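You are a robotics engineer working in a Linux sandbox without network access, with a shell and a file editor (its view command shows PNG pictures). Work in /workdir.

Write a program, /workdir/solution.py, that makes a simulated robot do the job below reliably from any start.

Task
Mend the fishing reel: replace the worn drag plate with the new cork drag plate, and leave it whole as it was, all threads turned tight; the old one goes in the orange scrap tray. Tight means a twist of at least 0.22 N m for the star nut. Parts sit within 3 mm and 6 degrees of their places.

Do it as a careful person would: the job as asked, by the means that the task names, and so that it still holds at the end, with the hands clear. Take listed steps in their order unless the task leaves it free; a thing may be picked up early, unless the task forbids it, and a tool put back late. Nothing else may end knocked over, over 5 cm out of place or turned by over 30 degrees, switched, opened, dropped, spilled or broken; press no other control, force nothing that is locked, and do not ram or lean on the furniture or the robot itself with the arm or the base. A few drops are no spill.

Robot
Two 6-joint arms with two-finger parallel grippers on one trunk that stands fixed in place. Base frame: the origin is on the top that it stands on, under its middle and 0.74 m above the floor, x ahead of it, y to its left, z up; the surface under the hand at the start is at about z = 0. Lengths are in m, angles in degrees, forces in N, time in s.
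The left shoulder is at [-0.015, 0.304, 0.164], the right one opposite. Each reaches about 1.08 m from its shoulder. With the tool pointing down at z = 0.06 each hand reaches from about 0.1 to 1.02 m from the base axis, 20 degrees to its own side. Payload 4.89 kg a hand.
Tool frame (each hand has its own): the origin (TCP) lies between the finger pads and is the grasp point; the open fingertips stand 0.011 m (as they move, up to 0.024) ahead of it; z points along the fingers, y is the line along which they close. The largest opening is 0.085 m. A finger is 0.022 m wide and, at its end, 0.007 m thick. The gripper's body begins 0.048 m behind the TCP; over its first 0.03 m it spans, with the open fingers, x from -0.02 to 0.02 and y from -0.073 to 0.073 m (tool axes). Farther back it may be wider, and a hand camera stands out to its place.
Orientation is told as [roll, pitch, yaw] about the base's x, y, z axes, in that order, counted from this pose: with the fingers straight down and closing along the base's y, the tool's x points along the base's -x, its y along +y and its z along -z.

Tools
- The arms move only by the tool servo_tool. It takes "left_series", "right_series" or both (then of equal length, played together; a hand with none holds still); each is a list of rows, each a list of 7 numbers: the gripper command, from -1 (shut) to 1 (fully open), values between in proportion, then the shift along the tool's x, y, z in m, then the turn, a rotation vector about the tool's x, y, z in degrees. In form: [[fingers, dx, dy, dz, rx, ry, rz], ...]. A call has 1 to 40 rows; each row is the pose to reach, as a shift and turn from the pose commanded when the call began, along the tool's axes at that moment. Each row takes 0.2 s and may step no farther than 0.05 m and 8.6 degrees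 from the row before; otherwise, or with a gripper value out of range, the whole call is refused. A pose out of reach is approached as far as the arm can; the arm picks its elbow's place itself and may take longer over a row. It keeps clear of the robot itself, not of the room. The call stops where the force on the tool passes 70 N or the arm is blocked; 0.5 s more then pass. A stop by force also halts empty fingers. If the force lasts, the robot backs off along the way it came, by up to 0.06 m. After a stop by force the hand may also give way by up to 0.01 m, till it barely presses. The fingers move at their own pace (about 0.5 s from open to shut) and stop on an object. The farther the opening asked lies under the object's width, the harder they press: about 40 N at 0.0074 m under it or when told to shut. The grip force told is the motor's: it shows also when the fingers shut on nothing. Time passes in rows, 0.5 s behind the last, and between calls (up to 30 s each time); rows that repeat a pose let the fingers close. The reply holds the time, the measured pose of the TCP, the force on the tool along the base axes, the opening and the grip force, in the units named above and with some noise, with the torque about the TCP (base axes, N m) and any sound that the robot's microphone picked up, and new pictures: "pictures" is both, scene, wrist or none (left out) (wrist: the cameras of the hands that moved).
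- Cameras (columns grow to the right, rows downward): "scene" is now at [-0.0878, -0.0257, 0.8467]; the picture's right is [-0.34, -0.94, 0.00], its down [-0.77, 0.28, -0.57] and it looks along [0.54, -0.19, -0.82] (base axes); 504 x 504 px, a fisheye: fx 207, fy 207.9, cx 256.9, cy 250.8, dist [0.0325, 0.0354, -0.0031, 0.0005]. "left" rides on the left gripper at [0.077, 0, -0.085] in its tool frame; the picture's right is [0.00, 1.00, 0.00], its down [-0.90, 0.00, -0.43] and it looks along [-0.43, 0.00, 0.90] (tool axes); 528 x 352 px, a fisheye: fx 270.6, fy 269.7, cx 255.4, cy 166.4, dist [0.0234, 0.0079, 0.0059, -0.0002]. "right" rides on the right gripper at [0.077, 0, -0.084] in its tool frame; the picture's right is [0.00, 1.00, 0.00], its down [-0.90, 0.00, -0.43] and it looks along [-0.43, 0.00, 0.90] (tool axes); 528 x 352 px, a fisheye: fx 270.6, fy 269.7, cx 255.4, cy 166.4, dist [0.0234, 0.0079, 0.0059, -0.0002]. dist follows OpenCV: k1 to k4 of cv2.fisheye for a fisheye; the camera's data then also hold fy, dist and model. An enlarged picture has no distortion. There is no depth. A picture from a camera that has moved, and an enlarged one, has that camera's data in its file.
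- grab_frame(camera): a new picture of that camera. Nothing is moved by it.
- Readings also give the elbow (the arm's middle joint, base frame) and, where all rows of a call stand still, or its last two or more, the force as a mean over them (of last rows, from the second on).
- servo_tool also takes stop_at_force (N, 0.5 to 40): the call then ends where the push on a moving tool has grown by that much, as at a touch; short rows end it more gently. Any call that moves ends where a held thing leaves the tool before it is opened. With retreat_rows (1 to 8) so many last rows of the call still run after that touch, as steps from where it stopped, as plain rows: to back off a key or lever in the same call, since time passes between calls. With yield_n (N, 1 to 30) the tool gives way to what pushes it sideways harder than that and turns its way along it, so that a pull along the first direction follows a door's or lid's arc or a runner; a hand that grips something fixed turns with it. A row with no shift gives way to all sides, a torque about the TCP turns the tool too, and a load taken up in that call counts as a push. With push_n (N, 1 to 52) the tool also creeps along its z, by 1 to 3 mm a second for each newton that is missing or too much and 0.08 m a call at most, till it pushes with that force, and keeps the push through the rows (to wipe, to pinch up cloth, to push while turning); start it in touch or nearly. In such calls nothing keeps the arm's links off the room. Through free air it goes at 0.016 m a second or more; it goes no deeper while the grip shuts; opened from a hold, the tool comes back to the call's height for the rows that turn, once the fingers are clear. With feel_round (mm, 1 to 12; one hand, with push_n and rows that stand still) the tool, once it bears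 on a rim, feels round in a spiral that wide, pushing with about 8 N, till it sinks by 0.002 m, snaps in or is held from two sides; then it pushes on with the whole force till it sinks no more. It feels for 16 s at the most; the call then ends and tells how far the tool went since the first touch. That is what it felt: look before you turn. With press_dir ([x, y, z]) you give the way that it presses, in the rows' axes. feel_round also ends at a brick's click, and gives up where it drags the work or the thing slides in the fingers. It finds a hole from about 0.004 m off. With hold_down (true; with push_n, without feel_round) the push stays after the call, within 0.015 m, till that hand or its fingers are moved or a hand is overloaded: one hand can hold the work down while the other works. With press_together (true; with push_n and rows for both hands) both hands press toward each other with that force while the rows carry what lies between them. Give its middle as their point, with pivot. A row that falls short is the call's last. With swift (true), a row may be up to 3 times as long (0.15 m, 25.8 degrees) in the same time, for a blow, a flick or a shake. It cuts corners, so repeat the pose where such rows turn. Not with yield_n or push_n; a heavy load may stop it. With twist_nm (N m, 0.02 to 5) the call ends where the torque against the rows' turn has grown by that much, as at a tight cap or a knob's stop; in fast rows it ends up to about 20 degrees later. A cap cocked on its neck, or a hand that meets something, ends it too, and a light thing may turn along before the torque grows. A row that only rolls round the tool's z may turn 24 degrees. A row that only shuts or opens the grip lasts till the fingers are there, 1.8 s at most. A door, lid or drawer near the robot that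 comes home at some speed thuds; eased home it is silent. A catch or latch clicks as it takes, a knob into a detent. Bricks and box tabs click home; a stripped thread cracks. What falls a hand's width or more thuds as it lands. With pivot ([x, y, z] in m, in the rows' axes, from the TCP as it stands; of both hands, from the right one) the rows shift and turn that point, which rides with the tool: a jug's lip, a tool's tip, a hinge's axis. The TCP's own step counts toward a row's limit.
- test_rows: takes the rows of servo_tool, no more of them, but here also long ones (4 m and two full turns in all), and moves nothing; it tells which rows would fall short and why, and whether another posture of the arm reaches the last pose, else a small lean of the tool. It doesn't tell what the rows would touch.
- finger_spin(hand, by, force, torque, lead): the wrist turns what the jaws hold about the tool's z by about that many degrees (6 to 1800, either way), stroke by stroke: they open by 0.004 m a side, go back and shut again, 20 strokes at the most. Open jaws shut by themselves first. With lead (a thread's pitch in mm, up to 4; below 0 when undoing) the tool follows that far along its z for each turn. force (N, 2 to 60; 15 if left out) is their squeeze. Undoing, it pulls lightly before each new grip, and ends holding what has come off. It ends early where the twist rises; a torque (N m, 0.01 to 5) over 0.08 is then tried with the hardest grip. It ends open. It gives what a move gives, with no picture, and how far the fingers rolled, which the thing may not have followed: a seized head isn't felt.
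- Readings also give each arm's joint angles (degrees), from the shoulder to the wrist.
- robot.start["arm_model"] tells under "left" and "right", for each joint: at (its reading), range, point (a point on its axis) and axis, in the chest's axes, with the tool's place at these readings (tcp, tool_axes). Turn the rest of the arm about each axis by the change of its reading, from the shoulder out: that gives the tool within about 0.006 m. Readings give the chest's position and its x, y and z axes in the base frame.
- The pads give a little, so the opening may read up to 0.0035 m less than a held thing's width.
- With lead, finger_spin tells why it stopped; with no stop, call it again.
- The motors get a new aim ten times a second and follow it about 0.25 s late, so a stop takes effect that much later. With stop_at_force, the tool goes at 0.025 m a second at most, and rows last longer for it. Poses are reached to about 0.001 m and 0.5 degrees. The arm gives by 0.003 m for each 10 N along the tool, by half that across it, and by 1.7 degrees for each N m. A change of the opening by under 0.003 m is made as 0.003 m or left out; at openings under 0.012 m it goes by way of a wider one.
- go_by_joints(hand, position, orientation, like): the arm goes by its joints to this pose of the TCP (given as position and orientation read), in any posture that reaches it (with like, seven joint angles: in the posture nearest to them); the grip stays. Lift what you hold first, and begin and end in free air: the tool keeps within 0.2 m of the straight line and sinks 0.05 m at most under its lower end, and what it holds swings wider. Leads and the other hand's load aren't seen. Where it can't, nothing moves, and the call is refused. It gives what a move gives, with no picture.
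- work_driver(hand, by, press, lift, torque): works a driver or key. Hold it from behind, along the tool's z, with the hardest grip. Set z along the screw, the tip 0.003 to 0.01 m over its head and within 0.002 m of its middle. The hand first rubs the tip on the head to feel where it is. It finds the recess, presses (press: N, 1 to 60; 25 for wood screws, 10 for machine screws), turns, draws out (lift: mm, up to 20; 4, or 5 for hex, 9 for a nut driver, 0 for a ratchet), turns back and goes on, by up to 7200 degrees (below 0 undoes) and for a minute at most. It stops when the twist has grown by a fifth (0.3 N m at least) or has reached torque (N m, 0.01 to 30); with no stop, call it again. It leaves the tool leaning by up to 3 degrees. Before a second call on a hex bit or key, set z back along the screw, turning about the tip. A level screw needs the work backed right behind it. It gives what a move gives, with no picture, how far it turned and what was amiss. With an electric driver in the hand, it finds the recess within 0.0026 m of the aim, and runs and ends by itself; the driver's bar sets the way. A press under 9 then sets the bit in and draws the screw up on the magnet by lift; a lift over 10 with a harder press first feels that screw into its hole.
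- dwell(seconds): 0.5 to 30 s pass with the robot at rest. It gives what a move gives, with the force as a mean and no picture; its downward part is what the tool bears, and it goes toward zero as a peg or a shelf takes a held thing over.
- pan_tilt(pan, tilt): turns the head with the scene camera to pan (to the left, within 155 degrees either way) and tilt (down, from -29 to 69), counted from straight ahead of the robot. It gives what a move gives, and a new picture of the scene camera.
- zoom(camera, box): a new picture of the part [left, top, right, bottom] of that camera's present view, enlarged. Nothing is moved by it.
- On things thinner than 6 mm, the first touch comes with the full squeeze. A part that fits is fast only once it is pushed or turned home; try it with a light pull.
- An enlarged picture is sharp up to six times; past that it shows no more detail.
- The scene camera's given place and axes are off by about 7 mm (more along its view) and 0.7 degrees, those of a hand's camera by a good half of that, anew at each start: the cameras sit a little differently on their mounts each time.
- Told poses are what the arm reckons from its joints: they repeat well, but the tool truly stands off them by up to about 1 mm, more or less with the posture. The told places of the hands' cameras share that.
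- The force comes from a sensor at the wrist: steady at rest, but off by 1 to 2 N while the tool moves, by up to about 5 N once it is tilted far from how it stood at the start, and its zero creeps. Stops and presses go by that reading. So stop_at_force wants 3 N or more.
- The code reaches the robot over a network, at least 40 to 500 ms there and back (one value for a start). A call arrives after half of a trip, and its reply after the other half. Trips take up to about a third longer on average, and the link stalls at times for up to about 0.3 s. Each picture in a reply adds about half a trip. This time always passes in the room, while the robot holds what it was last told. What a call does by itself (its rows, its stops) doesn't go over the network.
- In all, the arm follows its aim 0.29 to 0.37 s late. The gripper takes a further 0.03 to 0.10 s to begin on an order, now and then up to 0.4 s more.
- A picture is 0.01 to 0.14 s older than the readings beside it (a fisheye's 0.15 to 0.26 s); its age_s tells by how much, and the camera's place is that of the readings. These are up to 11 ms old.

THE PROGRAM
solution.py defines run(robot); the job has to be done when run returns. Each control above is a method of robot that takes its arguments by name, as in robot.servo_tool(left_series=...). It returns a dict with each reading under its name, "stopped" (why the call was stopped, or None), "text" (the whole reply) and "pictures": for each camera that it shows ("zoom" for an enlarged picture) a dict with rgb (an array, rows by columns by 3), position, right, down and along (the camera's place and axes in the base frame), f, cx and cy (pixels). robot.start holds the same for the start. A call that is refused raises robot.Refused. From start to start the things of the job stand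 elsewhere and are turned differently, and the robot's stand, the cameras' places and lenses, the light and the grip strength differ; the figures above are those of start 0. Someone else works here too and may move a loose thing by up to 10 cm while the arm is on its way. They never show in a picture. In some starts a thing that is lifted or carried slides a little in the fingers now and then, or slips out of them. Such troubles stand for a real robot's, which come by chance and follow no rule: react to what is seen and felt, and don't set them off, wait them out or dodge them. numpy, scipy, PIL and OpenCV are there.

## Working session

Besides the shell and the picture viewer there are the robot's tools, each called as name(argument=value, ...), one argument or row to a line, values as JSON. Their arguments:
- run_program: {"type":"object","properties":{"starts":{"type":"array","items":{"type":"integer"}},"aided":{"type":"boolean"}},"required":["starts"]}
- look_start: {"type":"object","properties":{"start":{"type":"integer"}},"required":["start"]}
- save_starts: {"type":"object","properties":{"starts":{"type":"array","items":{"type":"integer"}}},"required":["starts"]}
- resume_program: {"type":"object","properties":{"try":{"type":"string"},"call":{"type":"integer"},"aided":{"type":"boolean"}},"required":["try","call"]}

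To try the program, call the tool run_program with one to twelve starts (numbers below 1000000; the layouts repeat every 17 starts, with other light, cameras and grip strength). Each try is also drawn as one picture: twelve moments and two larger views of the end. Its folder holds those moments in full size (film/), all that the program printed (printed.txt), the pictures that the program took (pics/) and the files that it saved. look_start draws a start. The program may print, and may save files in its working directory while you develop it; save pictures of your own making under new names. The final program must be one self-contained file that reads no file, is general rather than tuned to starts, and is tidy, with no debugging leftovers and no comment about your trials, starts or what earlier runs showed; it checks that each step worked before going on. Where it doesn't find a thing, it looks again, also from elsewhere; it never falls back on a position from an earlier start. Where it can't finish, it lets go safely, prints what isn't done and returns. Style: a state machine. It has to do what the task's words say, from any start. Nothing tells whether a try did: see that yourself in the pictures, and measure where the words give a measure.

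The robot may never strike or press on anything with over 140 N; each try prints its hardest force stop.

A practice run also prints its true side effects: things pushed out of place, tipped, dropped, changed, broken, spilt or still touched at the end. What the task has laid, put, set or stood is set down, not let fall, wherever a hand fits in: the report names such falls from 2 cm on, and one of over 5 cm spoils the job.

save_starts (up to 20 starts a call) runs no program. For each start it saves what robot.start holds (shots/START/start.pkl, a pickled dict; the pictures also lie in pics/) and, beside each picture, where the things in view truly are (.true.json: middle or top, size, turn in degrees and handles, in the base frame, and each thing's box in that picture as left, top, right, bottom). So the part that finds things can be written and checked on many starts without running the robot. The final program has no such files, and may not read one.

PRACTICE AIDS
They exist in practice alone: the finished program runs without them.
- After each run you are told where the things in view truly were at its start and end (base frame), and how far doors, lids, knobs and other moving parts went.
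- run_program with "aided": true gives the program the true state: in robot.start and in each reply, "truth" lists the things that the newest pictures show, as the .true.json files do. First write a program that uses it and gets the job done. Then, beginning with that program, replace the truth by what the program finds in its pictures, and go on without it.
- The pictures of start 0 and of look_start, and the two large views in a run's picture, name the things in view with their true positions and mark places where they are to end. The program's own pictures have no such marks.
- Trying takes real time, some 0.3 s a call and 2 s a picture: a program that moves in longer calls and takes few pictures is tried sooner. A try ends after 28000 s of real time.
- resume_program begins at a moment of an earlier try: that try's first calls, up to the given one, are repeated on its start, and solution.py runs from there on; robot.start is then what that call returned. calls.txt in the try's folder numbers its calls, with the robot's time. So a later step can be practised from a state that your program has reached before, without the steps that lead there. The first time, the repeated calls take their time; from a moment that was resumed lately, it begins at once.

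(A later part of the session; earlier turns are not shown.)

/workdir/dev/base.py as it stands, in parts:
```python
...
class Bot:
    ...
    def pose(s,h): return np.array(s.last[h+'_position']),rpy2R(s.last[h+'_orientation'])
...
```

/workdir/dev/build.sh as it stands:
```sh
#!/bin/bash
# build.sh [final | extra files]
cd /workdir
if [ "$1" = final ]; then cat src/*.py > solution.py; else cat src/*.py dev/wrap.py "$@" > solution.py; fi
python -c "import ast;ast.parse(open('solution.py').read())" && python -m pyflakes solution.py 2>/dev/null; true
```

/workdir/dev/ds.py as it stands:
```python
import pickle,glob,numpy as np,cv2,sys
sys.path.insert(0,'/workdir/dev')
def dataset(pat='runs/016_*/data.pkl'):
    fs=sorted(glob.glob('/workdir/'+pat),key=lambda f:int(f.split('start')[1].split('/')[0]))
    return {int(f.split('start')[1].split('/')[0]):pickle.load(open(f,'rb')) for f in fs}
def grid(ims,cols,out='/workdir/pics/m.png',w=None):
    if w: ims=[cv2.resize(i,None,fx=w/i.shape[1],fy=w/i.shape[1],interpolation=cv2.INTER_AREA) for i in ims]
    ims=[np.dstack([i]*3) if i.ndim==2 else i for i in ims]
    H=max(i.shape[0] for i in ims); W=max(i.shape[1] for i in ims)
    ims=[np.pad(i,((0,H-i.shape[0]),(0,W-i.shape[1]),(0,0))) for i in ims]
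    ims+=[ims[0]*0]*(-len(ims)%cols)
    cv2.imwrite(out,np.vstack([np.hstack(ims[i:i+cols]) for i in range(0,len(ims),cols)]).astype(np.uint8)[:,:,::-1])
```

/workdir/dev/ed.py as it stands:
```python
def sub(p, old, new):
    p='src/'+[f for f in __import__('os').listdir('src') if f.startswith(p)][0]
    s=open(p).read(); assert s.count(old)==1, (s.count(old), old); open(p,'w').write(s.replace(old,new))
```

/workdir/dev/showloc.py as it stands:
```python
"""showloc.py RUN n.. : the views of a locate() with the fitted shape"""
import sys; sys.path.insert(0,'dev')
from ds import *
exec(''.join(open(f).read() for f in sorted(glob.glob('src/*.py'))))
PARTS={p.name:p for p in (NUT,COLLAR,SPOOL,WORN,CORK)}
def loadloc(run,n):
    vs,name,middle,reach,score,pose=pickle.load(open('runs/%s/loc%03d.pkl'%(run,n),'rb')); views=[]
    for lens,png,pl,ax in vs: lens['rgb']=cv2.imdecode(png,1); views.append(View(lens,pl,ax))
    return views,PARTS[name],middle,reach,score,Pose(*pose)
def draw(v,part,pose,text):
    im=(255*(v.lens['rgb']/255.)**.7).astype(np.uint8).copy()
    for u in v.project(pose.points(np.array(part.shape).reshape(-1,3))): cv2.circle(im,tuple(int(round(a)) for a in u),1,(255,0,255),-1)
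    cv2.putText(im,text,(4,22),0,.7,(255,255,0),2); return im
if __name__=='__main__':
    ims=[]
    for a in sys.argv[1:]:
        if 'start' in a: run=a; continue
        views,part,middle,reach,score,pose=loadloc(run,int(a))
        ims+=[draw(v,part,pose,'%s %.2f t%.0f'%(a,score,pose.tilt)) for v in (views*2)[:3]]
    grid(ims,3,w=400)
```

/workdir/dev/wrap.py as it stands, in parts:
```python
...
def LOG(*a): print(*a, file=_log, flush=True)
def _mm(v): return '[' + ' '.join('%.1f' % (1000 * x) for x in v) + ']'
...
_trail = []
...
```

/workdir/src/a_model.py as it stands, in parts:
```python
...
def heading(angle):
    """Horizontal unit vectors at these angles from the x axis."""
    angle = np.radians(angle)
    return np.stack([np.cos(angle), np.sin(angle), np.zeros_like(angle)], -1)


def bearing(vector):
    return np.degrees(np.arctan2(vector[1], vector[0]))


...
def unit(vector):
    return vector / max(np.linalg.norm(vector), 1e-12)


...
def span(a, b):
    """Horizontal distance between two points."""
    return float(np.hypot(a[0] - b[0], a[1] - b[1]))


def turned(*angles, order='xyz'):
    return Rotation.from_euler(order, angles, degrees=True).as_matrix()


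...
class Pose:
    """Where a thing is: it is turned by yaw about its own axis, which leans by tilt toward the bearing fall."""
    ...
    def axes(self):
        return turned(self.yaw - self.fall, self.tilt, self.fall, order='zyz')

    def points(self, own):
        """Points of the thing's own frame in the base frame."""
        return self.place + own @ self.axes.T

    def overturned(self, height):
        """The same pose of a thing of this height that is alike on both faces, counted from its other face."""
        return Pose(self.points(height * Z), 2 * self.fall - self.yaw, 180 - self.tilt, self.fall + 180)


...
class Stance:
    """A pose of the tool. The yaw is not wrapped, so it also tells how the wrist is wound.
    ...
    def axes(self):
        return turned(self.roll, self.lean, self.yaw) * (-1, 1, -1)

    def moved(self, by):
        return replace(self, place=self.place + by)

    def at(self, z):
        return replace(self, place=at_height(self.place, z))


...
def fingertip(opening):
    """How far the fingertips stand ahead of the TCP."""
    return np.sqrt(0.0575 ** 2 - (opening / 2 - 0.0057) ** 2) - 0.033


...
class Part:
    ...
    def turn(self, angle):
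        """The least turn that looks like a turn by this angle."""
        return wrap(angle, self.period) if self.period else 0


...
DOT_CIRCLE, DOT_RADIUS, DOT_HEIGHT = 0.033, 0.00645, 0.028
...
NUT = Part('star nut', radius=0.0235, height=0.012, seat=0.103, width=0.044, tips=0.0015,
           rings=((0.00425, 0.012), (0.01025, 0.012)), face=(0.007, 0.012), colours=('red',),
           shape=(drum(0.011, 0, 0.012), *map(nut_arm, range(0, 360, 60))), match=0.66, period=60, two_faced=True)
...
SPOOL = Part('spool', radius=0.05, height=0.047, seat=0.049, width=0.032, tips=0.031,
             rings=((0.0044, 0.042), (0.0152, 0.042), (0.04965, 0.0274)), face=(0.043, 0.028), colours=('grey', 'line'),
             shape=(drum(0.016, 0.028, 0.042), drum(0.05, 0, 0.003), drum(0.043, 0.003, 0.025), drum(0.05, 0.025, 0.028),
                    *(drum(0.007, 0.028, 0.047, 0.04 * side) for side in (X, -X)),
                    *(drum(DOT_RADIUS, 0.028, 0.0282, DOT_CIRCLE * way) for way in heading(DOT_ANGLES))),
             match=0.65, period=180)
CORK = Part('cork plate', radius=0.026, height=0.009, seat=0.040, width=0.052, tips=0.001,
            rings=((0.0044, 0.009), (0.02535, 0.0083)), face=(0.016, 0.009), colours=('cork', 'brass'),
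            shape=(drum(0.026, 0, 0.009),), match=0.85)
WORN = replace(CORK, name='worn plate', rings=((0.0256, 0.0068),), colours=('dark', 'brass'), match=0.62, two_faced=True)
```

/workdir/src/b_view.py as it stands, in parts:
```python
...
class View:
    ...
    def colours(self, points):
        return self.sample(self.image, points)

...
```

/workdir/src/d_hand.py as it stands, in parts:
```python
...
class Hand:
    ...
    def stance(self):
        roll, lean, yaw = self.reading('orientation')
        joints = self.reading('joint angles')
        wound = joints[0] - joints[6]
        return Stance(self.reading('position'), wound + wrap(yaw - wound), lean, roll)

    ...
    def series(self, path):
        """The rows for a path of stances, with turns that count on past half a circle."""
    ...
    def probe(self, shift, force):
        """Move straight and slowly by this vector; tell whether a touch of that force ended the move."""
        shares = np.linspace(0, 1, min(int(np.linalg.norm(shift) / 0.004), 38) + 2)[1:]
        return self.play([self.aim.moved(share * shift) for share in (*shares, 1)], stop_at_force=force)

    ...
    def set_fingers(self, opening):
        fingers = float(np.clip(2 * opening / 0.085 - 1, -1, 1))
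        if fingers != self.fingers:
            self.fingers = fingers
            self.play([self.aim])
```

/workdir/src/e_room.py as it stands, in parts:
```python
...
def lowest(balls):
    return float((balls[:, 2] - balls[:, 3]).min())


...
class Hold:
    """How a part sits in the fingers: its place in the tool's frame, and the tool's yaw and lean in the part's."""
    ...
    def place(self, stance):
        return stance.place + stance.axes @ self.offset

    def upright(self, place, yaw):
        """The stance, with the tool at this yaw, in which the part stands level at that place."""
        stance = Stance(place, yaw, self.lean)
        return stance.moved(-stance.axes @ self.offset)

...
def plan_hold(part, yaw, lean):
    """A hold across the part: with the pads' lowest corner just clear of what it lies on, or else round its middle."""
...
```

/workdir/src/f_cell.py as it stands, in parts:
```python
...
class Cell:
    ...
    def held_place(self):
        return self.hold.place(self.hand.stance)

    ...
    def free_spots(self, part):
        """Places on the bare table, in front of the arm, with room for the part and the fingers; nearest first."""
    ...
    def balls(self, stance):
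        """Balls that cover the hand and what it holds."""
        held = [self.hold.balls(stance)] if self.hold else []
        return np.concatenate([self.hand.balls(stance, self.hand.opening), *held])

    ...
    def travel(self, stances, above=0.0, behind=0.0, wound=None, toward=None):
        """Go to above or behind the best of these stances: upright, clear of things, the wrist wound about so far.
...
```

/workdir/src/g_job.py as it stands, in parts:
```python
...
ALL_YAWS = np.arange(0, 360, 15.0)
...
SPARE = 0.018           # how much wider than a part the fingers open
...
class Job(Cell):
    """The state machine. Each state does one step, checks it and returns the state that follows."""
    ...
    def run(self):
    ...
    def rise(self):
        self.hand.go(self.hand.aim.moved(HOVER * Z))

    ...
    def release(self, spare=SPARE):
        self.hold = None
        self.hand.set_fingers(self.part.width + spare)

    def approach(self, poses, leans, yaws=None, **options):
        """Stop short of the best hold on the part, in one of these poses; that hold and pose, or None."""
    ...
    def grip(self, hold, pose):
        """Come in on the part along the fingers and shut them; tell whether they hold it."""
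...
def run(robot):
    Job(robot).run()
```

```bash
cd /workdir; python - <<'E'
import sys; sys.path.insert(0,'dev')
from ed import sub
sub('e_', """        axes = pose.axes @ turned(0, self.lean, self.yaw)
        roll, lean, yaw = Rotation.from_matrix(axes).as_euler('xyz', degrees=True)
        return Stance(pose.place - axes * (-1, 1, -1) @ self.offset, yaw, lean, roll)
""", """        axes = pose.axes @ turned(0, self.lean, self.yaw)
        lean, roll = np.degrees(np.arctan2(-axes[2, 0], np.hypot(*axes[2, 1:]))), bearing(axes[2, :0:-1])
        return Stance(pose.place - axes * (-1, 1, -1) @ self.offset, bearing(axes[:, 0]), lean, roll)
""")
E
python - <<'E'
import glob
exec(''.join(open(f).read() for f in sorted(glob.glob('/workdir/src/*.py'))))
rng=np.random.default_rng(0); e=0
for _ in range(500):
    h=plan_hold(CORK,rng.uniform(0,360),rng.uniform(-40,105)); p=Pose(rng.normal(size=3),*rng.uniform(0,180,3))
    s=h.at(p); e=max(e,abs(s.axes-p.axes@turned(0,h.lean,h.yaw)*(-1,1,-1)).max(),abs(h.place(s)-p.place).max())
print(e)
E
cat > dev/x7.py <<'E'


# ======== dev: drop one kind of part in mid-motion, again and again
DROP_PART, DROP_MAX = SPOOL, 6
def experiment(job):
    rng = np.random.default_rng(int(job.robot.start['pictures']['right']['rgb'].sum()) + 2)
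    hand, go, drops, check_seat = job.hand, job.hand.go, [], job.check_seat
    def _go(*stances):
        caller = _sys._getframe(1).f_code.co_name
        if job.hold and caller == 'travel' and job.part is DROP_PART and len(drops) < DROP_MAX and abs(job.hold.lean) < 30 and (job.part not in job.stack):
            path = hand.path(hand.aim, *stances)
            if len(path) > 3 and (span(path[0].place, job.reel.place) < 0.03 and path[0].place[2] > 0.13 or span(path[-1].place, job.reel.place) < 0.03):
                k = rng.integers(0, len(path)); path = (path + [path[-1]] * 2)[:k + 2][:40]
                rows = hand.series(path)['right_series']
                for row in rows[k:]: row[0] = 2 * (job.part.width + 0.004) / 0.085 - 1
                hand.fingers = rows[-1][0]; hand.reply = job.robot.servo_tool(right_series=rows, pictures='none'); hand.aim = hand.stance
                drops.append(job.part); LOG('DROP', job.part.name, _mm(job.held_place()), 'from axis %.0f' % (1000 * span(job.held_place(), job.reel.place)))
                _trail.append('D%.0f' % (1000 * span(job.held_place(), job.reel.place)))
                raise Slipped
        go(*stances)
    hand.go = _go
    job.check_seat = lambda: None if job.part is DROP_PART else check_seat()
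    Job.run(job)
E
dev/build.sh dev/x7.py
```

```text
9.992007221626409e-16
```

run_program(
  starts=[0,1,3,4,6,9,10,12],
)

```text
start 0: the program ran to its end; ended at 693 s after 396 calls; force stops 0; side effects: none; picture: runs/031_start0/film.png
truly, at the start (base frame, m): new cork drag plate middle [0.234, -0.204, 0.005], turned 114.0 degrees; reel spool middle [0.18, -0.102, 0.072], turned -45.0 degrees; brass collar middle [0.18, -0.102, 0.097], turned -45.0 degrees; star nut middle [0.18, -0.102, 0.109], turned -45.0 degrees; scrap top [0.364, -0.412, 0.004], turned -47.0 degrees; reel leaflet middle [0.37, 0.003, 0.133], turned -47.0 degrees; blue fishing line spool middle [0.742, -0.191, 0.011], turned -45.0 degrees; orange scrap tray middle [0.364, -0.412, 0.01], turned -47.0 degrees
truly, at the end (base frame, m): new cork drag plate middle [0.18, -0.102, 0.045], turned 142.0 degrees; reel spool middle [0.419, -0.231, 0.05], turned 133.0 degrees; brass collar middle [0.301, -0.25, 0.006], turned -90.0 degrees; star nut middle [0.343, -0.22, 0.006], turned -11.0 degrees; worn drag plate middle [0.365, -0.412, 0.009], turned -135.0 degrees; scrap top [0.364, -0.412, 0.004], turned -47.0 degrees; reel leaflet middle [0.371, 0.004, 0.133], turned -47.0 degrees; orange scrap tray middle [0.364, -0.412, 0.01], turned -47.0 degrees; blue fishing line spool middle [0.742, -0.191, 0.011], turned -45.0 degrees
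Not done, because the spool lies where the fingers cannot get at it: the spool is not on the reel; the collar is not on the reel; the star nut is not on the reel; the star nut has not been tightened.
t=693 calls=396 setbacks=3 D326 Slipped@park:spoo D25 Slipped@put_on:spoo rescue:spoo D25 Slipped@put_on:spoo rescue:spoo Stuck@rescue:spoo give_up:spoo

start 1: the program ran to its end; ended at 801 s after 491 calls; force stops 0; side effects: none; picture: runs/031_start1/film.png
truly, at the start (base frame, m): new cork drag plate middle [0.166, -0.323, 0.005], turned 158.0 degrees; reel spool middle [0.251, -0.173, 0.072], turned -45.0 degrees; brass collar middle [0.251, -0.173, 0.097], turned -45.0 degrees; star nut middle [0.251, -0.173, 0.109], turned -45.0 degrees; scrap top [0.473, -0.453, 0.004], turned -31.0 degrees; reel leaflet middle [0.427, 0.029, 0.133], turned -34.0 degrees; orange scrap tray middle [0.473, -0.453, 0.01], turned -31.0 degrees
truly, at the end (base frame, m): new cork drag plate middle [0.251, -0.173, 0.045], turned -173.0 degrees; reel spool middle [0.251, -0.173, 0.073], turned -45.0 degrees; brass collar middle [0.18, -0.1, 0.006], turned -45.0 degrees; star nut middle [0.305, -0.304, 0.006], turned 168.0 degrees; worn drag plate middle [0.473, -0.452, 0.009], turned -120.0 degrees; scrap top [0.473, -0.453, 0.004], turned -31.0 degrees; reel leaflet middle [0.427, 0.029, 0.133], turned -34.0 degrees; orange scrap tray middle [0.473, -0.453, 0.01], turned -31.0 degrees
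t=801 calls=491 setbacks=8 D156 Slipped@park:spoo D94 Slipped@put_on:spoo Slipped@fetch:spoo Slipped@fetch:spoo rescue:spoo D132 Slipped@put_on:spoo D121 Slipped@put_on:spoo D0 Slipped@put_on:spoo rescue:spoo D133 Slipped@put_on:spoo

start 3: the program ran to its end; ended at 632 s after 777 calls; force stops 0; side effects: rl spool on the floor; picture: runs/031_start3/film.png
truly, at the start (base frame, m): new cork drag plate middle [0.242, -0.333, 0.005], turned -58.0 degrees; reel spool middle [0.251, -0.173, 0.072], turned -45.0 degrees; brass collar middle [0.251, -0.173, 0.097], turned -45.0 degrees; star nut middle [0.251, -0.173, 0.109], turned -45.0 degrees; scrap top [0.566, -0.314, 0.004], turned -30.0 degrees; reel leaflet middle [0.511, 0.038, 0.133], turned -46.0 degrees; orange scrap tray middle [0.566, -0.314, 0.01], turned -30.0 degrees
truly, at the end (base frame, m): new cork drag plate middle [0.242, -0.333, 0.005], turned -58.0 degrees; reel spool middle [-0.325, -0.111, -0.717], turned -18.0 degrees; brass collar middle [0.203, -0.076, 0.006], turned -146.0 degrees; star nut middle [0.311, -0.27, 0.006], turned 165.0 degrees; worn drag plate middle [0.251, -0.173, 0.045], turned -45.0 degrees; scrap top [0.566, -0.314, 0.004], turned -30.0 degrees; reel leaflet middle [0.511, 0.038, 0.133], turned -46.0 degrees
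Not done, because the spool lies where the fingers cannot get at it: the cork plate is not on the reel; the spool is not on the reel; the collar is not on the reel; the star nut is not on the reel; the worn plate is not in the tray; the star nut has not been tightened.
t=632 calls=777 setbacks=1 D102 Slipped@park:spoo rescue:spoo Stuck@rescue:spoo give_up:spoo

start 4: the program ran to its end; ended at 453 s after 246 calls; force stops 0; side effects: none; picture: runs/031_start4/film.png
truly, at the start (base frame, m): new cork drag plate middle [0.074, -0.278, 0.005], turned -114.0 degrees; reel spool middle [0.18, -0.102, 0.072], turned -45.0 degrees; brass collar middle [0.18, -0.102, 0.097], turned -45.0 degrees; star nut middle [0.18, -0.102, 0.109], turned -45.0 degrees; scrap top [0.307, -0.201, 0.004], turned -89.0 degrees; reel leaflet middle [0.39, 0.008, 0.133], turned -42.0 degrees; orange scrap tray middle [0.307, -0.201, 0.01], turned -89.0 degrees
truly, at the end (base frame, m): new cork drag plate middle [0.18, -0.102, 0.045], turned -89.0 degrees; reel spool middle [0.259, -0.125, 0.053], turned -61.0 degrees; brass collar middle [0.42, -0.23, 0.006], turned -135.0 degrees; star nut middle [0.33, -0.33, 0.006], turned 150.0 degrees; worn drag plate middle [0.305, -0.2, 0.009], turned -75.0 degrees; scrap top [0.307, -0.201, 0.004], turned -89.0 degrees; reel leaflet middle [0.39, 0.008, 0.133], turned -42.0 degrees; orange scrap tray middle [0.307, -0.201, 0.01], turned -89.0 degrees
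Not done, because the spool lies where the fingers cannot get at it: the spool is not on the reel; the collar is not on the reel; the star nut is not on the reel; the star nut has not been tightened.
t=453 calls=246 setbacks=3 D152 Slipped@park:spoo rescue:spoo Slipped@fetch:cork D0 Slipped@put_on:spoo rescue:spoo Stuck@rescue:spoo give_up:spoo

start 6: the program ran to its end; ended at 227 s after 133 calls; force stops 0; side effects: none; picture: runs/031_start6/film.png
truly, at the start (base frame, m): new cork drag plate middle [0.255, -0.245, 0.005], turned -8.0 degrees; reel spool middle [0.305, -0.1, 0.072], turned -90.0 degrees; brass collar middle [0.305, -0.1, 0.097], turned -90.0 degrees; star nut middle [0.305, -0.1, 0.109], turned -90.0 degrees; scrap top [0.425, -0.449, 0.004], turned -85.0 degrees; blue fishing line spool middle [0.64, -0.56, 0.011], turned -90.0 degrees; reel leaflet middle [0.616, -0.103, 0.133], turned -103.0 degrees; orange scrap tray middle [0.425, -0.449, 0.01], turned -85.0 degrees
truly, at the end (base frame, m): new cork drag plate middle [0.255, -0.245, 0.005], turned -8.0 degrees; reel spool middle [0.153, 0.02, 0.023], turned -152.0 degrees; brass collar middle [0.21, -0.14, 0.006], turned -165.0 degrees; star nut middle [0.28, 0.01, 0.006], turned 90.0 degrees; worn drag plate middle [0.305, -0.1, 0.045], turned -90.0 degrees; scrap top [0.425, -0.449, 0.004], turned -85.0 degrees
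Not done, because the spool lies where the fingers cannot get at it: the cork plate is not on the reel; the spool is not on the reel; the collar is not on the reel; the star nut is not on the reel; the worn plate is not in the tray; the star nut has not been tightened.
t=226 calls=133 setbacks=1 D47 Slipped@park:spoo rescue:spoo Stuck@rescue:spoo give_up:spoo

start 9: the program ran to its end; ended at 442 s after 288 calls; force stops 0; side effects: none; picture: runs/031_start9/film.png
truly, at the start (base frame, m): new cork drag plate middle [0.239, -0.23, 0.005], turned -173.0 degrees; reel spool middle [0.305, -0.15, 0.072], turned -90.0 degrees; brass collar middle [0.305, -0.15, 0.097], turned -90.0 degrees; star nut middle [0.305, -0.15, 0.109], turned -90.0 degrees; scrap top [0.369, -0.412, 0.004], turned -152.0 degrees; orange scrap tray middle [0.369, -0.412, 0.01], turned -152.0 degrees; reel leaflet middle [0.639, -0.18, 0.133], turned -89.0 degrees; blue fishing line spool middle [0.64, -0.61, 0.011], turned -90.0 degrees
truly, at the end (base frame, m): new cork drag plate middle [0.305, -0.151, 0.045], turned -160.0 degrees; reel spool middle [0.344, -0.306, 0.023], turned 83.0 degrees; brass collar middle [0.21, -0.109, 0.006], turned -105.0 degrees; star nut middle [0.281, -0.04, 0.006], turned 89.0 degrees; worn drag plate middle [0.37, -0.415, 0.009], turned -134.0 degrees; scrap top [0.372, -0.42, 0.004], turned -152.0 degrees; reel leaflet middle [0.639, -0.18, 0.133], turned -89.0 degrees; orange scrap tray middle [0.372, -0.42, 0.01], turned -152.0 degrees
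Not done, because the spool lies where the fingers cannot get at it: the spool is not on the reel; the collar is not on the reel; the star nut is not on the reel; the star nut has not been tightened.
t=442 calls=288 setbacks=5 D123 Slipped@park:spoo D54 Slipped@put_on:spoo D97 Slipped@put_on:spoo D0 Slipped@put_on:spoo rescue:spoo Stuck@rescue:spoo give_up:spoo

start 10: the program ran to its end; ended at 442 s after 280 calls; force stops 0; side effects: none; picture: runs/031_start10/film.png
truly, at the start (base frame, m): new cork drag plate middle [0.355, -0.026, 0.005], turned 111.0 degrees; reel spool middle [0.305, -0.15, 0.072], turned -90.0 degrees; brass collar middle [0.305, -0.15, 0.097], turned -90.0 degrees; star nut middle [0.305, -0.15, 0.109], turned -90.0 degrees; scrap top [0.251, -0.287, 0.004], turned 172.0 degrees; reel leaflet middle [0.588, -0.167, 0.133], turned -99.0 degrees; blue fishing line spool middle [0.64, -0.61, 0.011], turned -90.0 degrees
truly, at the end (base frame, m): new cork drag plate middle [0.305, -0.15, 0.045], turned 94.0 degrees; reel spool middle [0.424, -0.278, 0.024], turned 157.0 degrees; brass collar middle [0.211, -0.11, 0.006], turned -135.0 degrees; star nut middle [0.251, -0.05, 0.006], turned 15.0 degrees; worn drag plate middle [0.249, -0.287, 0.009], turned -136.0 degrees; scrap top [0.249, -0.288, 0.004], turned 171.0 degrees; reel leaflet middle [0.588, -0.167, 0.133], turned -99.0 degrees; orange scrap tray middle [0.249, -0.288, 0.01], turned 171.0 degrees
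Not done, because the spool lies where the fingers cannot get at it: the spool is not on the reel; the collar is not on the reel; the star nut is not on the reel; the star nut has not been tightened.
t=442 calls=280 setbacks=3 D61 Slipped@park:spoo D145 Slipped@put_on:spoo rescue:spoo D50 Slipped@put_on:spoo rescue:spoo Stuck@rescue:spoo give_up:spoo

start 12: the program ran to its end; ended at 228 s after 133 calls; force stops 0; side effects: none; picture: runs/031_start12/film.png
truly, at the start (base frame, m): new cork drag plate middle [0.13, -0.276, 0.005], turned 10.0 degrees; reel spool middle [0.305, -0.15, 0.072], turned -90.0 degrees; brass collar middle [0.305, -0.15, 0.097], turned -90.0 degrees; star nut middle [0.305, -0.15, 0.109], turned -90.0 degrees; scrap top [0.321, -0.354, 0.004], turned -94.0 degrees; reel leaflet middle [0.617, -0.034, 0.133], turned -95.0 degrees; blue fishing line spool middle [0.64, -0.61, 0.011], turned -90.0 degrees; orange scrap tray middle [0.321, -0.354, 0.01], turned -94.0 degrees
truly, at the end (base frame, m): new cork drag plate middle [0.13, -0.276, 0.005], turned 10.0 degrees; reel spool middle [0.325, -0.078, 0.046], turned -70.0 degrees; brass collar middle [0.21, -0.11, 0.006], turned -135.0 degrees; star nut middle [0.25, -0.05, 0.006], turned 15.0 degrees; worn drag plate middle [0.305, -0.151, 0.045], turned -90.0 degrees; scrap top [0.321, -0.354, 0.004], turned -94.0 degrees; reel leaflet middle [0.617, -0.034, 0.133], turned -95.0 degrees; orange scrap tray middle [0.321, -0.354, 0.01], turned -94.0 degrees
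Not done, because the spool lies where the fingers cannot get at it: the cork plate is not on the reel; the spool is not on the reel; the collar is not on the reel; the star nut is not on the reel; the worn plate is not in the tray; the star nut has not been tightened.
t=228 calls=133 setbacks=1 D79 Slipped@park:spoo rescue:spoo Stuck@rescue:spoo give_up:spoo
```

```bash
cd /workdir; for s in 0 3 4 6 9 10 12; do echo -n "$s: "; grep " loc" runs/031_start$s/log.txt | tail -1 | cut -c1-150; done; python - <<'E'
import sys,glob; sys.path.insert(0,'dev'); sys.argv=['x']
from showloc import *
ims=[]
for s in (0,4,6,9,10,12):
    n=int(sorted(glob.glob('runs/031_start%d/loc*.pkl'%s))[-1][-7:-4]); views,part,m,r,sc,pose=loadloc('031_start%d'%s,n)
    ims+=[draw(v,part,pose,'s%d %.2f t%.0f'%(s,sc,pose.tilt)) for v in views[:2]]
grid(ims,4,w=360)
E
```

```text
0:    loc42 recover/search/examine spool 3 at [414.0 -198.0 94.0] score 0.78 [417.6 -232.5 48.8] yaw 81 tilt 91 fall 43
3:    loc21 recover/search/examine spool 3 at [242.0 -22.0 124.0] score 0.11 [248.6 -22.5 186.9] yaw 106 tilt 97 fall -100
4:    loc29 recover/search/examine spool 3 at [258.0 -122.0 44.0] score 0.94 [255.9 -119.9 33.0] yaw -49 tilt 166 fall 120
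6:    loc13 recover/search/examine spool 3 at [154.0 22.0 34.0] score 1.03 [153.5 20.4 25.4] yaw 31 tilt 158 fall -49
9:    loc39 recover/search/examine spool 3 at [338.0 -286.0 54.0] score 1.06 [343.5 -305.5 25.6] yaw 76 tilt 156 fall -8
10:    loc34 recover/search/examine spool 3 at [422.0 -278.0 44.0] score 1.01 [423.0 -278.2 24.1] yaw -86 tilt 177 fall 172
12:    loc13 recover/search/examine spool 3 at [326.0 -82.0 54.0] score 1.02 [322.6 -87.2 29.8] yaw 149 tilt 147 fall -107
```

View /workdir/pics/m.png

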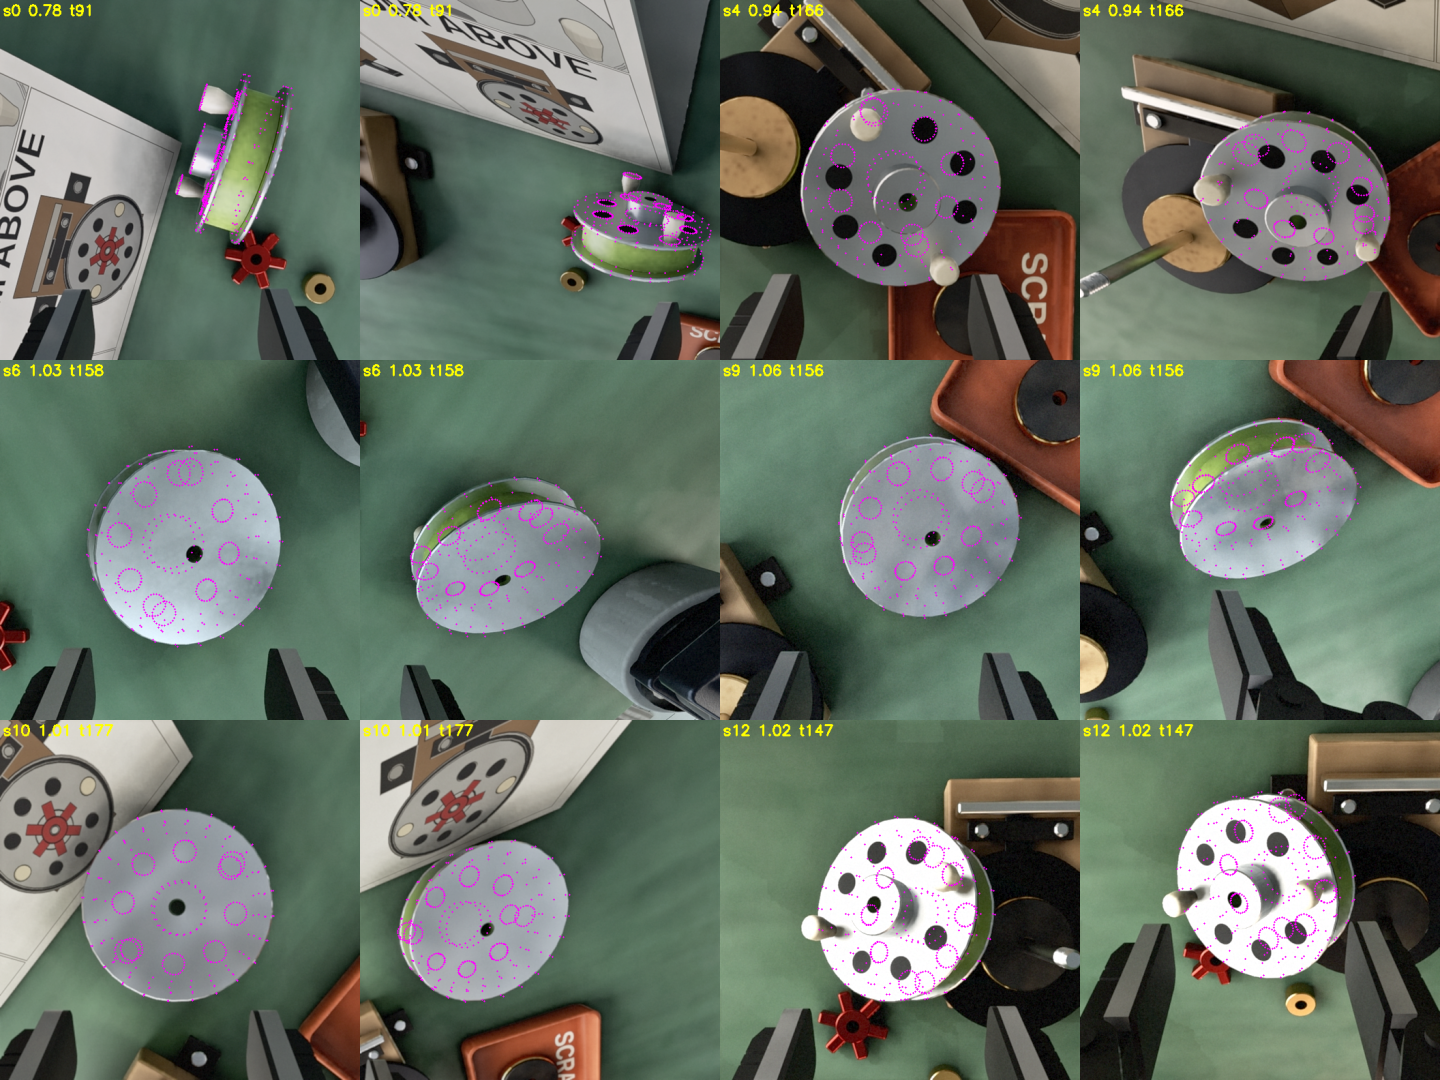

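```bash
cd /workdir
grep " loc" runs/031_start3/log.txt | cut -c1-140; cat > dev/ts1.py <<'E'
import sys,glob,time; sys.path.insert(0,'dev')
from showloc import *
for f in sorted(glob.glob('runs/03[01]*/loc*.pkl')+glob.glob('runs/028*/loc*.pkl')):
    run=f.split('/')[1]; n=int(f[-7:-4]); views,part,m,r,sc,pose=loadloc(run,n)
    if part is not SPOOL or sc<.4: continue
    face=0.028 if pose.tilt<90 else 0; out=[]
    for v in views:
        sh=np.nan_to_num(v.colours(pose.points(face*Z+DOT_CIRCLE*heading(np.arange(0,360,5.)))[None]))[0].max(-1)
        out.append('%.2f/%.2f'%(unit(v.place-pose.place)@pose.axes[:,2],np.mean(sh<.4*np.percentile(sh,75))))
    print(run,n,'%.2f tilt %.0f'%(sc,pose.tilt),*out)
E
python dev/ts1.py
```

```text
   loc12 recover/search/examine spool 3 at [298.0 -126.0 14.0] score 0.27 [275.9 -157.0 24.1] yaw 73 tilt 165 fall 166
   loc13 recover/search/examine spool 3 at [54.0 -202.0 124.0] score 0.14 [12.4 -221.8 166.8] yaw -48 tilt 133 fall -168
   loc15 recover/search/examine spool 3 at [322.0 58.0 74.0] score 0.38 [362.0 118.3 44.8] yaw 2 tilt 122 fall 39
   loc16 recover/search/examine spool 3 at [22.0 6.0 74.0] score 0.34 [1.1 -1.6 33.2] yaw 167 tilt 141 fall -108
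   loc18 recover/search/examine spool 3 at [130.0 -170.0 124.0] score 0.07 [115.0 -135.1 66.3] yaw 90 tilt 119 fall 46
   loc19 recover/search/examine spool 3 at [-18.0 -74.0 14.0] score 0.33 [-15.0 -33.6 46.1] yaw 158 tilt 112 fall -90
   loc21 recover/search/examine spool 3 at [242.0 -22.0 124.0] score 0.11 [248.6 -22.5 186.9] yaw 106 tilt 97 fall -100
028_start103 21 0.98 tilt 2 1.00/0.38 0.90/0.39 0.87/0.38
028_start111 23 0.98 tilt 0 1.00/0.38 0.89/0.35 0.89/0.36
030_start205 14 0.95 tilt 0 1.00/0.35 0.89/0.35 0.89/0.33
030_start214 30 1.01 tilt 5 1.00/0.36 0.89/0.35 0.86/0.36
031_start0 12 0.93 tilt 0 1.00/0.36 0.89/0.40 0.89/0.35
031_start0 25 0.99 tilt 8 0.99/0.38 0.83/0.40 0.90/0.35
031_start0 42 0.78 tilt 91 0.14/0.12 0.44/0.06 0.40/0.11
031_start1 12 0.99 tilt 2 1.00/0.38 0.88/0.47 0.88/0.36
031_start1 25 0.97 tilt 2 1.00/0.36 0.89/0.38 0.87/0.36
031_start1 29 0.99 tilt 3 1.00/0.42 0.91/0.40 0.87/0.39
031_start1 33 0.96 tilt 2 1.00/0.36 0.88/0.42 0.87/0.35
031_start1 39 0.99 tilt 0 1.00/0.39 0.90/0.36 0.89/0.40
031_start1 44 0.96 tilt 1 1.00/0.33 0.89/0.36 0.89/0.33
031_start1 50 0.41 tilt 103 -0.29/0.10 -0.00/0.26 -0.19/0.28
031_start1 56 0.99 tilt 7 0.99/0.36 0.93/0.35 0.85/0.42
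031_start1 62 0.99 tilt 2 1.00/0.36 0.88/0.40 0.88/0.35
031_start10 16 0.95 tilt 2 1.00/0.39 0.89/0.35 0.84/0.38
031_start10 28 0.98 tilt 13 0.98/0.35 0.97/0.38 0.87/0.36
031_start10 34 1.01 tilt 177 -1.00/0.00 -0.88/0.00 -0.84/0.00
031_start12 13 1.02 tilt 147 -0.82/0.38 -0.79/0.40 -0.98/0.33
031_start4 12 0.98 tilt 16 0.96/0.38 0.87/0.39 0.98/0.36
031_start4 29 0.94 tilt 166 -0.96/0.35 -0.89/0.39 -0.70/0.33
031_start6 13 1.03 tilt 158 -0.91/0.00 -0.64/0.00 -0.94/0.00
031_start9 12 0.99 tilt 0 1.00/0.38 0.89/0.36 0.89/0.38
031_start9 25 0.98 tilt 1 1.00/0.38 0.89/0.38 0.89/0.35
031_start9 33 0.95 tilt 0 1.00/0.36 0.89/0.36 0.89/0.36
031_start9 39 1.06 tilt 156 -0.90/0.00 -0.59/0.00 -0.79/0.00
```

```bash
cd /workdir; cp -r src dev/src_v2; python - <<'E'
import sys; sys.path.insert(0,'dev')
from ed import sub
sub('c_match', '''def locate(views, part, middle, reach):''', '''def dotted_underside(views, pose):
    """Whether black dots show where the plain underside of a spool in this pose would be."""
    def facing(view):
        return unit(pose.place - view.place) @ pose.axes[:, 2]

    view = max(views, key=facing)
    shades = np.nan_to_num(view.colours(pose.points(DOT_CIRCLE * heading(np.arange(0, 360, 5.0)))[None])).max(-1)
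    return facing(view) > 0.5 and np.mean(shades < 0.4 * np.percentile(shades, 75)) > 0.15


def locate(views, part, middle, reach):''')
sub('c_match', '''    for pose in rough:
        turns =''', '''    if part is SPOOL:
        rough.append(rough[0].overturned(DOT_HEIGHT))
    for pose in rough:
        turns =''')
sub('c_match', '''        fits.append((score, pose))
    return max(''', '''        fits.append((0 if part is SPOOL and dotted_underside(views, pose) else score, pose))
    return max(''')
sub('f_', "            enough *= 0.88\n", "            enough = max(0.88 * enough, 0.65 * part.match)\n")

sub('e_', '''    """How a part sits in the fingers: its place in the tool's frame, and the tool's yaw and lean in the part's."""
    part: Part
    offset: np.ndarray
    yaw: float
    lean: float
''', '''    """How a part sits in the fingers: its place in the tool's frame, and how the tool is turned in the part's."""
    part: Part
    offset: np.ndarray
    yaw: float
    lean: float
    roll: float = 0.0

    @property
    def axes(self):
        return Stance(Z, self.yaw, self.lean, self.roll).axes
''')
sub('e_', "stance = Stance(place, yaw, self.lean)", "stance = Stance(place, yaw, self.lean, self.roll)")
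sub('e_', '''        axes = pose.axes @ turned(0, self.lean, self.yaw)
        lean, roll = np.degrees(np.arctan2(-axes[2, 0], np.hypot(*axes[2, 1:]))), bearing(axes[2, :0:-1])
        return Stance(pose.place - axes * (-1, 1, -1) @ self.offset, bearing(axes[:, 0]), lean, roll)
''', '''        axes = pose.axes @ self.axes
        x, y, z = axes[2]
        lean, roll = bearing((np.hypot(y, z), x)), bearing((-z, y))
        return Stance(pose.place - axes @ self.offset, bearing(-axes[:, 0]), lean, roll)
''')
sub('e_', '''        up = Z @ Stance(Z, self.yaw, self.lean).axes
        return replace(self, offset=self.offset + self.part.height * up, lean=self.lean + 180)
''', '''        return replace(self, offset=self.offset + self.part.height * Z @ self.axes, lean=self.lean + 180)
''')
sub('e_', "own.reshape(-1, 3) @ Stance(Z, self.yaw, self.lean).axes", "own.reshape(-1, 3) @ self.axes")
sub('e_', '''    return Hold(part, fingertip(part.width) * Z - off_middle * X - above * Z @ axes, yaw, lean)
''', '''    return Hold(part, fingertip(part.width) * Z - off_middle * X - above * Z @ axes, yaw, lean)


def rim_hold(yaw, roll):
    """A hold on the spool's two faces, from its rim. With a roll past 90 the spool swings into line as it is lifted."""
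    depth = 0.012
    between = (SPOOL.radius - depth) * heading(yaw - np.copysign(90, roll)) + DOT_HEIGHT / 2 * Z
    return Hold(SPOOL, (fingertip(DOT_HEIGHT) - depth) * Z - between @ Stance(Z, yaw, 0, roll).axes, yaw, 0, roll)
''')
sub('f_', "self.hold = Hold(part, (pose.place - stance.place) @ stance.axes, hold.yaw + turn, hold.lean)", "self.hold = replace(hold, offset=(pose.place - stance.place) @ stance.axes, yaw=hold.yaw + turn)")
E
python - <<'E'
import sys,glob,time; sys.path.insert(0,'dev')
from showloc import *
rng=np.random.default_rng(0); e=0
for k in range(500):
    h=plan_hold(CORK,rng.uniform(0,360),rng.uniform(-40,105)) if k%2 else rim_hold(rng.uniform(0,360),rng.uniform(-120,120)); p=Pose(rng.normal(size=3),*rng.uniform(0,180,3))
    s=h.at(p); e=max(e,abs(s.axes-p.axes@h.axes).max(),abs(h.place(s)-p.place).max())
print(e)
for run,n in (('031_start4',29),('031_start12',13),('031_start6',13),('031_start9',39),('031_start10',34),('031_start0',42),('031_start4',12)):
    views,part,m,r,sc,pose=loadloc(run,n); t=time.time(); sc2,p=locate(views,part,m,r)
    print(run,'%.2f tilt %.0f -> %.2f tilt %.0f fall %.0f yaw %.0f'%(sc,pose.tilt,sc2,p.tilt,p.fall,p.yaw),np.round(1000*p.points(.0235*Z)),'%.1fs'%(time.time()-t))
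E
```

```text
1.1657341758564144e-15
031_start4 0.94 tilt 166 -> 0.91 tilt 16 fall -52 yaw 117 [ 260. -124.   53.] 16.8s
031_start12 1.02 tilt 147 -> 1.01 tilt 32 fall 71 yaw 106 [324. -78.  46.] 16.7s
031_start6 1.03 tilt 158 -> 1.03 tilt 158 fall -49 yaw 31 [153.  20.  25.] 17.8s
031_start9 1.06 tilt 156 -> 1.06 tilt 156 fall -8 yaw 76 [ 344. -305.   26.] 17.6s
031_start10 1.01 tilt 177 -> 1.02 tilt 180 fall 180 yaw 84 [ 424. -278.   23.] 18.4s
031_start0 0.78 tilt 91 -> 0.78 tilt 91 fall 43 yaw 81 [ 418. -232.   49.] 19.0s
031_start4 0.98 tilt 16 -> 0.98 tilt 16 fall 86 yaw 127 [ 288. -127.   40.] 20.6s
```

```bash
cd /workdir; python - <<'E'
import sys; sys.path.insert(0,'dev')
from ed import sub
sub('e_', '''def rim_hold(yaw, roll):''', '''def plan_holds(part, leans, yaws=None):
    return [plan_hold(part, yaw, lean) for lean, yaw in product(leans, yaws or range(0, 360, part.period or 15))]


def rim_hold(yaw, roll):''')
sub('g_', '''    def approach(self, poses, leans, yaws=None, **options):
        """Stop short of the best hold on the part, in one of these poses; that hold and pose, or None."""
        choices = [(plan_hold(self.part, yaw, lean), pose)
                   for pose, lean, yaw in product(poses, leans, yaws or range(0, 360, self.part.period or 15))]
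        choices = [(hold, pose) for hold, pose in choices
                   if -42 < hold.at(pose).lean < 57 and abs(hold.at(pose).roll) < 30]
''', '''    def approach(self, poses, holds, **options):
        """Stop short of the best of these holds on the part, in one of these poses; that hold and pose, or None."""
        choices = [(hold, pose) for pose, hold in product(poses, holds)
                   if -42 < hold.at(pose).lean < 57 and abs(hold.at(pose).roll) < (70 if hold.roll else 30)]
''')
sub('g_', '''        self.hand.set_fingers(0)
        now = self.hand.stance
''', '''        self.hand.set_fingers(0)
        if hold.roll:
            self.hold = rim_hold(hold.yaw, np.copysign(90, hold.roll))
            return self.hand.opening > DOT_HEIGHT - 0.004
        now = self.hand.stance
''')
sub('g_', "self.approach([pose], [25 if part in (WORN, CORK) else 0], wound=wound)", "self.approach([pose], plan_holds(part, [25 if part in (WORN, CORK) else 0]), wound=wound)")
sub('g_', "self.approach([known], leans, wound", "self.approach([known], plan_holds(part, leans), wound")
sub('g_', "self.approach([self.lying[part]], [-40], range(30, 360, 60) if part is NUT else None)", "self.approach([self.lying[part]], plan_holds(part, [-40], range(30, 360, 60) if part is NUT else None))")
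sub('g_', '''        for spare in (SPARE, SPARE / 2):
            self.release(spare)
            leans = (-15, 0, 15, 25, 35, 50) + ((65, 80, 90, 105) if part is not SPOOL else ())
            if choice := self.approach(poses, leans, range(0, 360, 30) if part is NUT else None):
''', '''        holds = plan_holds(part, (-15, 0, 15, 25, 35, 50), range(0, 360, 30 if part is NUT else 15))
        if part is SPOOL:
            between_knobs = [yaw for yaw in ALL_YAWS if abs(part.turn(yaw)) <= 45]
            holds += [rim_hold(yaw, roll) for yaw, roll in product(between_knobs, (90, -90, 115, -115))]
        else:
            holds += plan_holds(part, (65, 80, 90, 105), range(0, 360, 30 if part is NUT else 15))
        for spare in (SPARE, SPARE / 2):
            self.release(spare)
            if choice := self.approach(poses, holds):
''')
sub('g_', '''        hand, hold, stances = self.hand, self.hold, []
        for yaw in ALL_YAWS:
            stance = replace(hold, lean=min(hold.lean, max(50, hold.lean - 65))).upright(spot, yaw)
''', '''        hand, hold, stances = self.hand, self.hold, []
        for yaw in ALL_YAWS:
            stance = replace(hold, lean=min(hold.lean, max(50, hold.lean - 65)), roll=0.6 * hold.roll).upright(spot, yaw)
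''')
sub('g_', '''hand.stance.yaw - hold.yaw)
        self.release()
        self.rise()
''', '''hand.stance.yaw - hold.yaw)
        self.release(0.05 if hold.roll else SPARE)
        if hold.roll:
            hand.go(hand.aim.moved(-0.05 * hand.aim.axes[:, 2]))
        self.rise()
''')
E
cat > dev/x8.py <<'E'


# ======== dev: lay the spool upside down or stand it on edge, then let the program put it right
def experiment(job):
    rng = np.random.default_rng(int(job.robot.start['pictures']['right']['rgb'].sum()) + 2)
    hand, decide, count = job.hand, job.decide, []
    def _decide():
        if SPOOL not in job.lying: return decide()
        if len(count) == 4: return None
        job.part = SPOOL; edge = len(count) == 1; count.append(1); job.release()
        choice = job.approach([job.lying[SPOOL]], plan_holds(SPOOL, [-20 if edge else -40], [0, 180, 15, 165, -15, 195]))
        if choice is None or not job.grip(*choice): _trail.append('nogrip'); return None
        del job.lying[SPOOL]; hold = job.hold; spots = job.free_spots(SPOOL)[:150]
        for k in rng.permutation(len(spots))[:8]:
            sts = [replace(hold, lean=70).upright(spots[k], yaw) for yaw in rng.choice(ALL_YAWS, 6)]
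            sts = [s.moved(-lowest(job.balls(s)) * Z) for s in sts]
            if job.travel(sts, above=0.02) is not None: break
        hand.probe(-0.04 * Z, 4); hand.set_fingers(0.08); job.hold = None
        job.lying[SPOOL] = Pose(spots[k]); hand.go(hand.aim.moved(-0.07 * hand.aim.axes[:, 2]))
        _trail.append('EDGE' if edge else 'FLIP'); LOG('FLIP', edge)
        return job.recover
    job.decide = _decide
    Job.run(job)
E
dev/build.sh dev/x8.py
```

```text
(no output)
```

run_program(
  starts=[1,6,0],
)

```text
start 1: the program ran to its end; ended at 372 s after 207 calls; force stops 0; side effects: none; picture: runs/032_start1/film.png
truly, at the start (base frame, m): new cork drag plate middle [0.166, -0.323, 0.005], turned 158.0 degrees; reel spool middle [0.251, -0.173, 0.072], turned -45.0 degrees; brass collar middle [0.251, -0.173, 0.097], turned -45.0 degrees; star nut middle [0.251, -0.173, 0.109], turned -45.0 degrees; scrap top [0.473, -0.453, 0.004], turned -31.0 degrees; reel leaflet middle [0.427, 0.029, 0.133], turned -34.0 degrees; orange scrap tray middle [0.473, -0.453, 0.01], turned -31.0 degrees
truly, at the end (base frame, m): new cork drag plate middle [0.166, -0.323, 0.005], turned 158.0 degrees; reel spool middle [0.398, -0.216, 0.024], turned 28.0 degrees; brass collar middle [0.18, -0.1, 0.006], turned -44.0 degrees; star nut middle [0.31, -0.27, 0.006], turned 165.0 degrees; worn drag plate middle [0.251, -0.173, 0.045], turned -45.0 degrees; scrap top [0.473, -0.453, 0.004], turned -31.0 degrees; orange scrap tray middle [0.473, -0.453, 0.01], turned -31.0 degrees; reel leaflet middle [0.427, 0.029, 0.133], turned -34.0 degrees; blue fishing line spool middle [0.813, -0.261, 0.011], turned -45.0 degrees
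t=371 calls=207 setbacks=0 FLIP rescue:spoo EDGE rescue:spoo nogrip

start 6: the program ran to its end; ended at 559 s after 336 calls; force stops 0; side effects: none; picture: runs/032_start6/film.png
truly, at the start (base frame, m): new cork drag plate middle [0.255, -0.245, 0.005], turned -8.0 degrees; reel spool middle [0.305, -0.1, 0.072], turned -90.0 degrees; brass collar middle [0.305, -0.1, 0.097], turned -90.0 degrees; star nut middle [0.305, -0.1, 0.109], turned -90.0 degrees; scrap top [0.425, -0.449, 0.004], turned -85.0 degrees; blue fishing line spool middle [0.64, -0.56, 0.011], turned -90.0 degrees; reel leaflet middle [0.616, -0.103, 0.133], turned -103.0 degrees; orange scrap tray middle [0.425, -0.449, 0.01], turned -85.0 degrees
truly, at the end (base frame, m): new cork drag plate middle [0.255, -0.245, 0.005], turned -8.0 degrees; reel spool middle [0.193, -0.035, 0.024], turned -77.0 degrees; brass collar middle [0.21, -0.139, 0.006], turned -165.0 degrees; star nut middle [0.275, 0.008, 0.006], turned 90.0 degrees; worn drag plate middle [0.306, -0.1, 0.045], turned -90.0 degrees; scrap top [0.425, -0.449, 0.004], turned -85.0 degrees
t=559 calls=336 setbacks=1 FLIP rescue:spoo Slipped@park:spoo EDGE rescue:spoo FLIP rescue:spoo FLIP rescue:spoo

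start 0: the program ran to its end; ended at 552 s after 296 calls; force stops 0; side effects: none; picture: runs/032_start0/film.png
truly, at the start (base frame, m): new cork drag plate middle [0.234, -0.204, 0.005], turned 114.0 degrees; reel spool middle [0.18, -0.102, 0.072], turned -45.0 degrees; brass collar middle [0.18, -0.102, 0.097], turned -45.0 degrees; star nut middle [0.18, -0.102, 0.109], turned -45.0 degrees; scrap top [0.364, -0.412, 0.004], turned -47.0 degrees; reel leaflet middle [0.37, 0.003, 0.133], turned -47.0 degrees; blue fishing line spool middle [0.742, -0.191, 0.011], turned -45.0 degrees; orange scrap tray middle [0.364, -0.412, 0.01], turned -47.0 degrees
truly, at the end (base frame, m): new cork drag plate middle [0.234, -0.204, 0.005], turned 114.0 degrees; reel spool middle [0.443, -0.303, 0.024], turned -122.0 degrees; brass collar middle [0.3, -0.25, 0.006], turned -75.0 degrees; star nut middle [0.32, -0.18, 0.006], turned 105.0 degrees; worn drag plate middle [0.18, -0.102, 0.045], turned -45.0 degrees; scrap top [0.364, -0.412, 0.004], turned -47.0 degrees; orange scrap tray middle [0.364, -0.412, 0.01], turned -47.0 degrees; reel leaflet middle [0.37, 0.003, 0.133], turned -47.0 degrees; blue fishing line spool middle [0.742, -0.191, 0.011], turned -45.0 degrees
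t=552 calls=296 setbacks=0 FLIP rescue:spoo EDGE rescue:spoo FLIP rescue:spoo FLIP rescue:spoo
```

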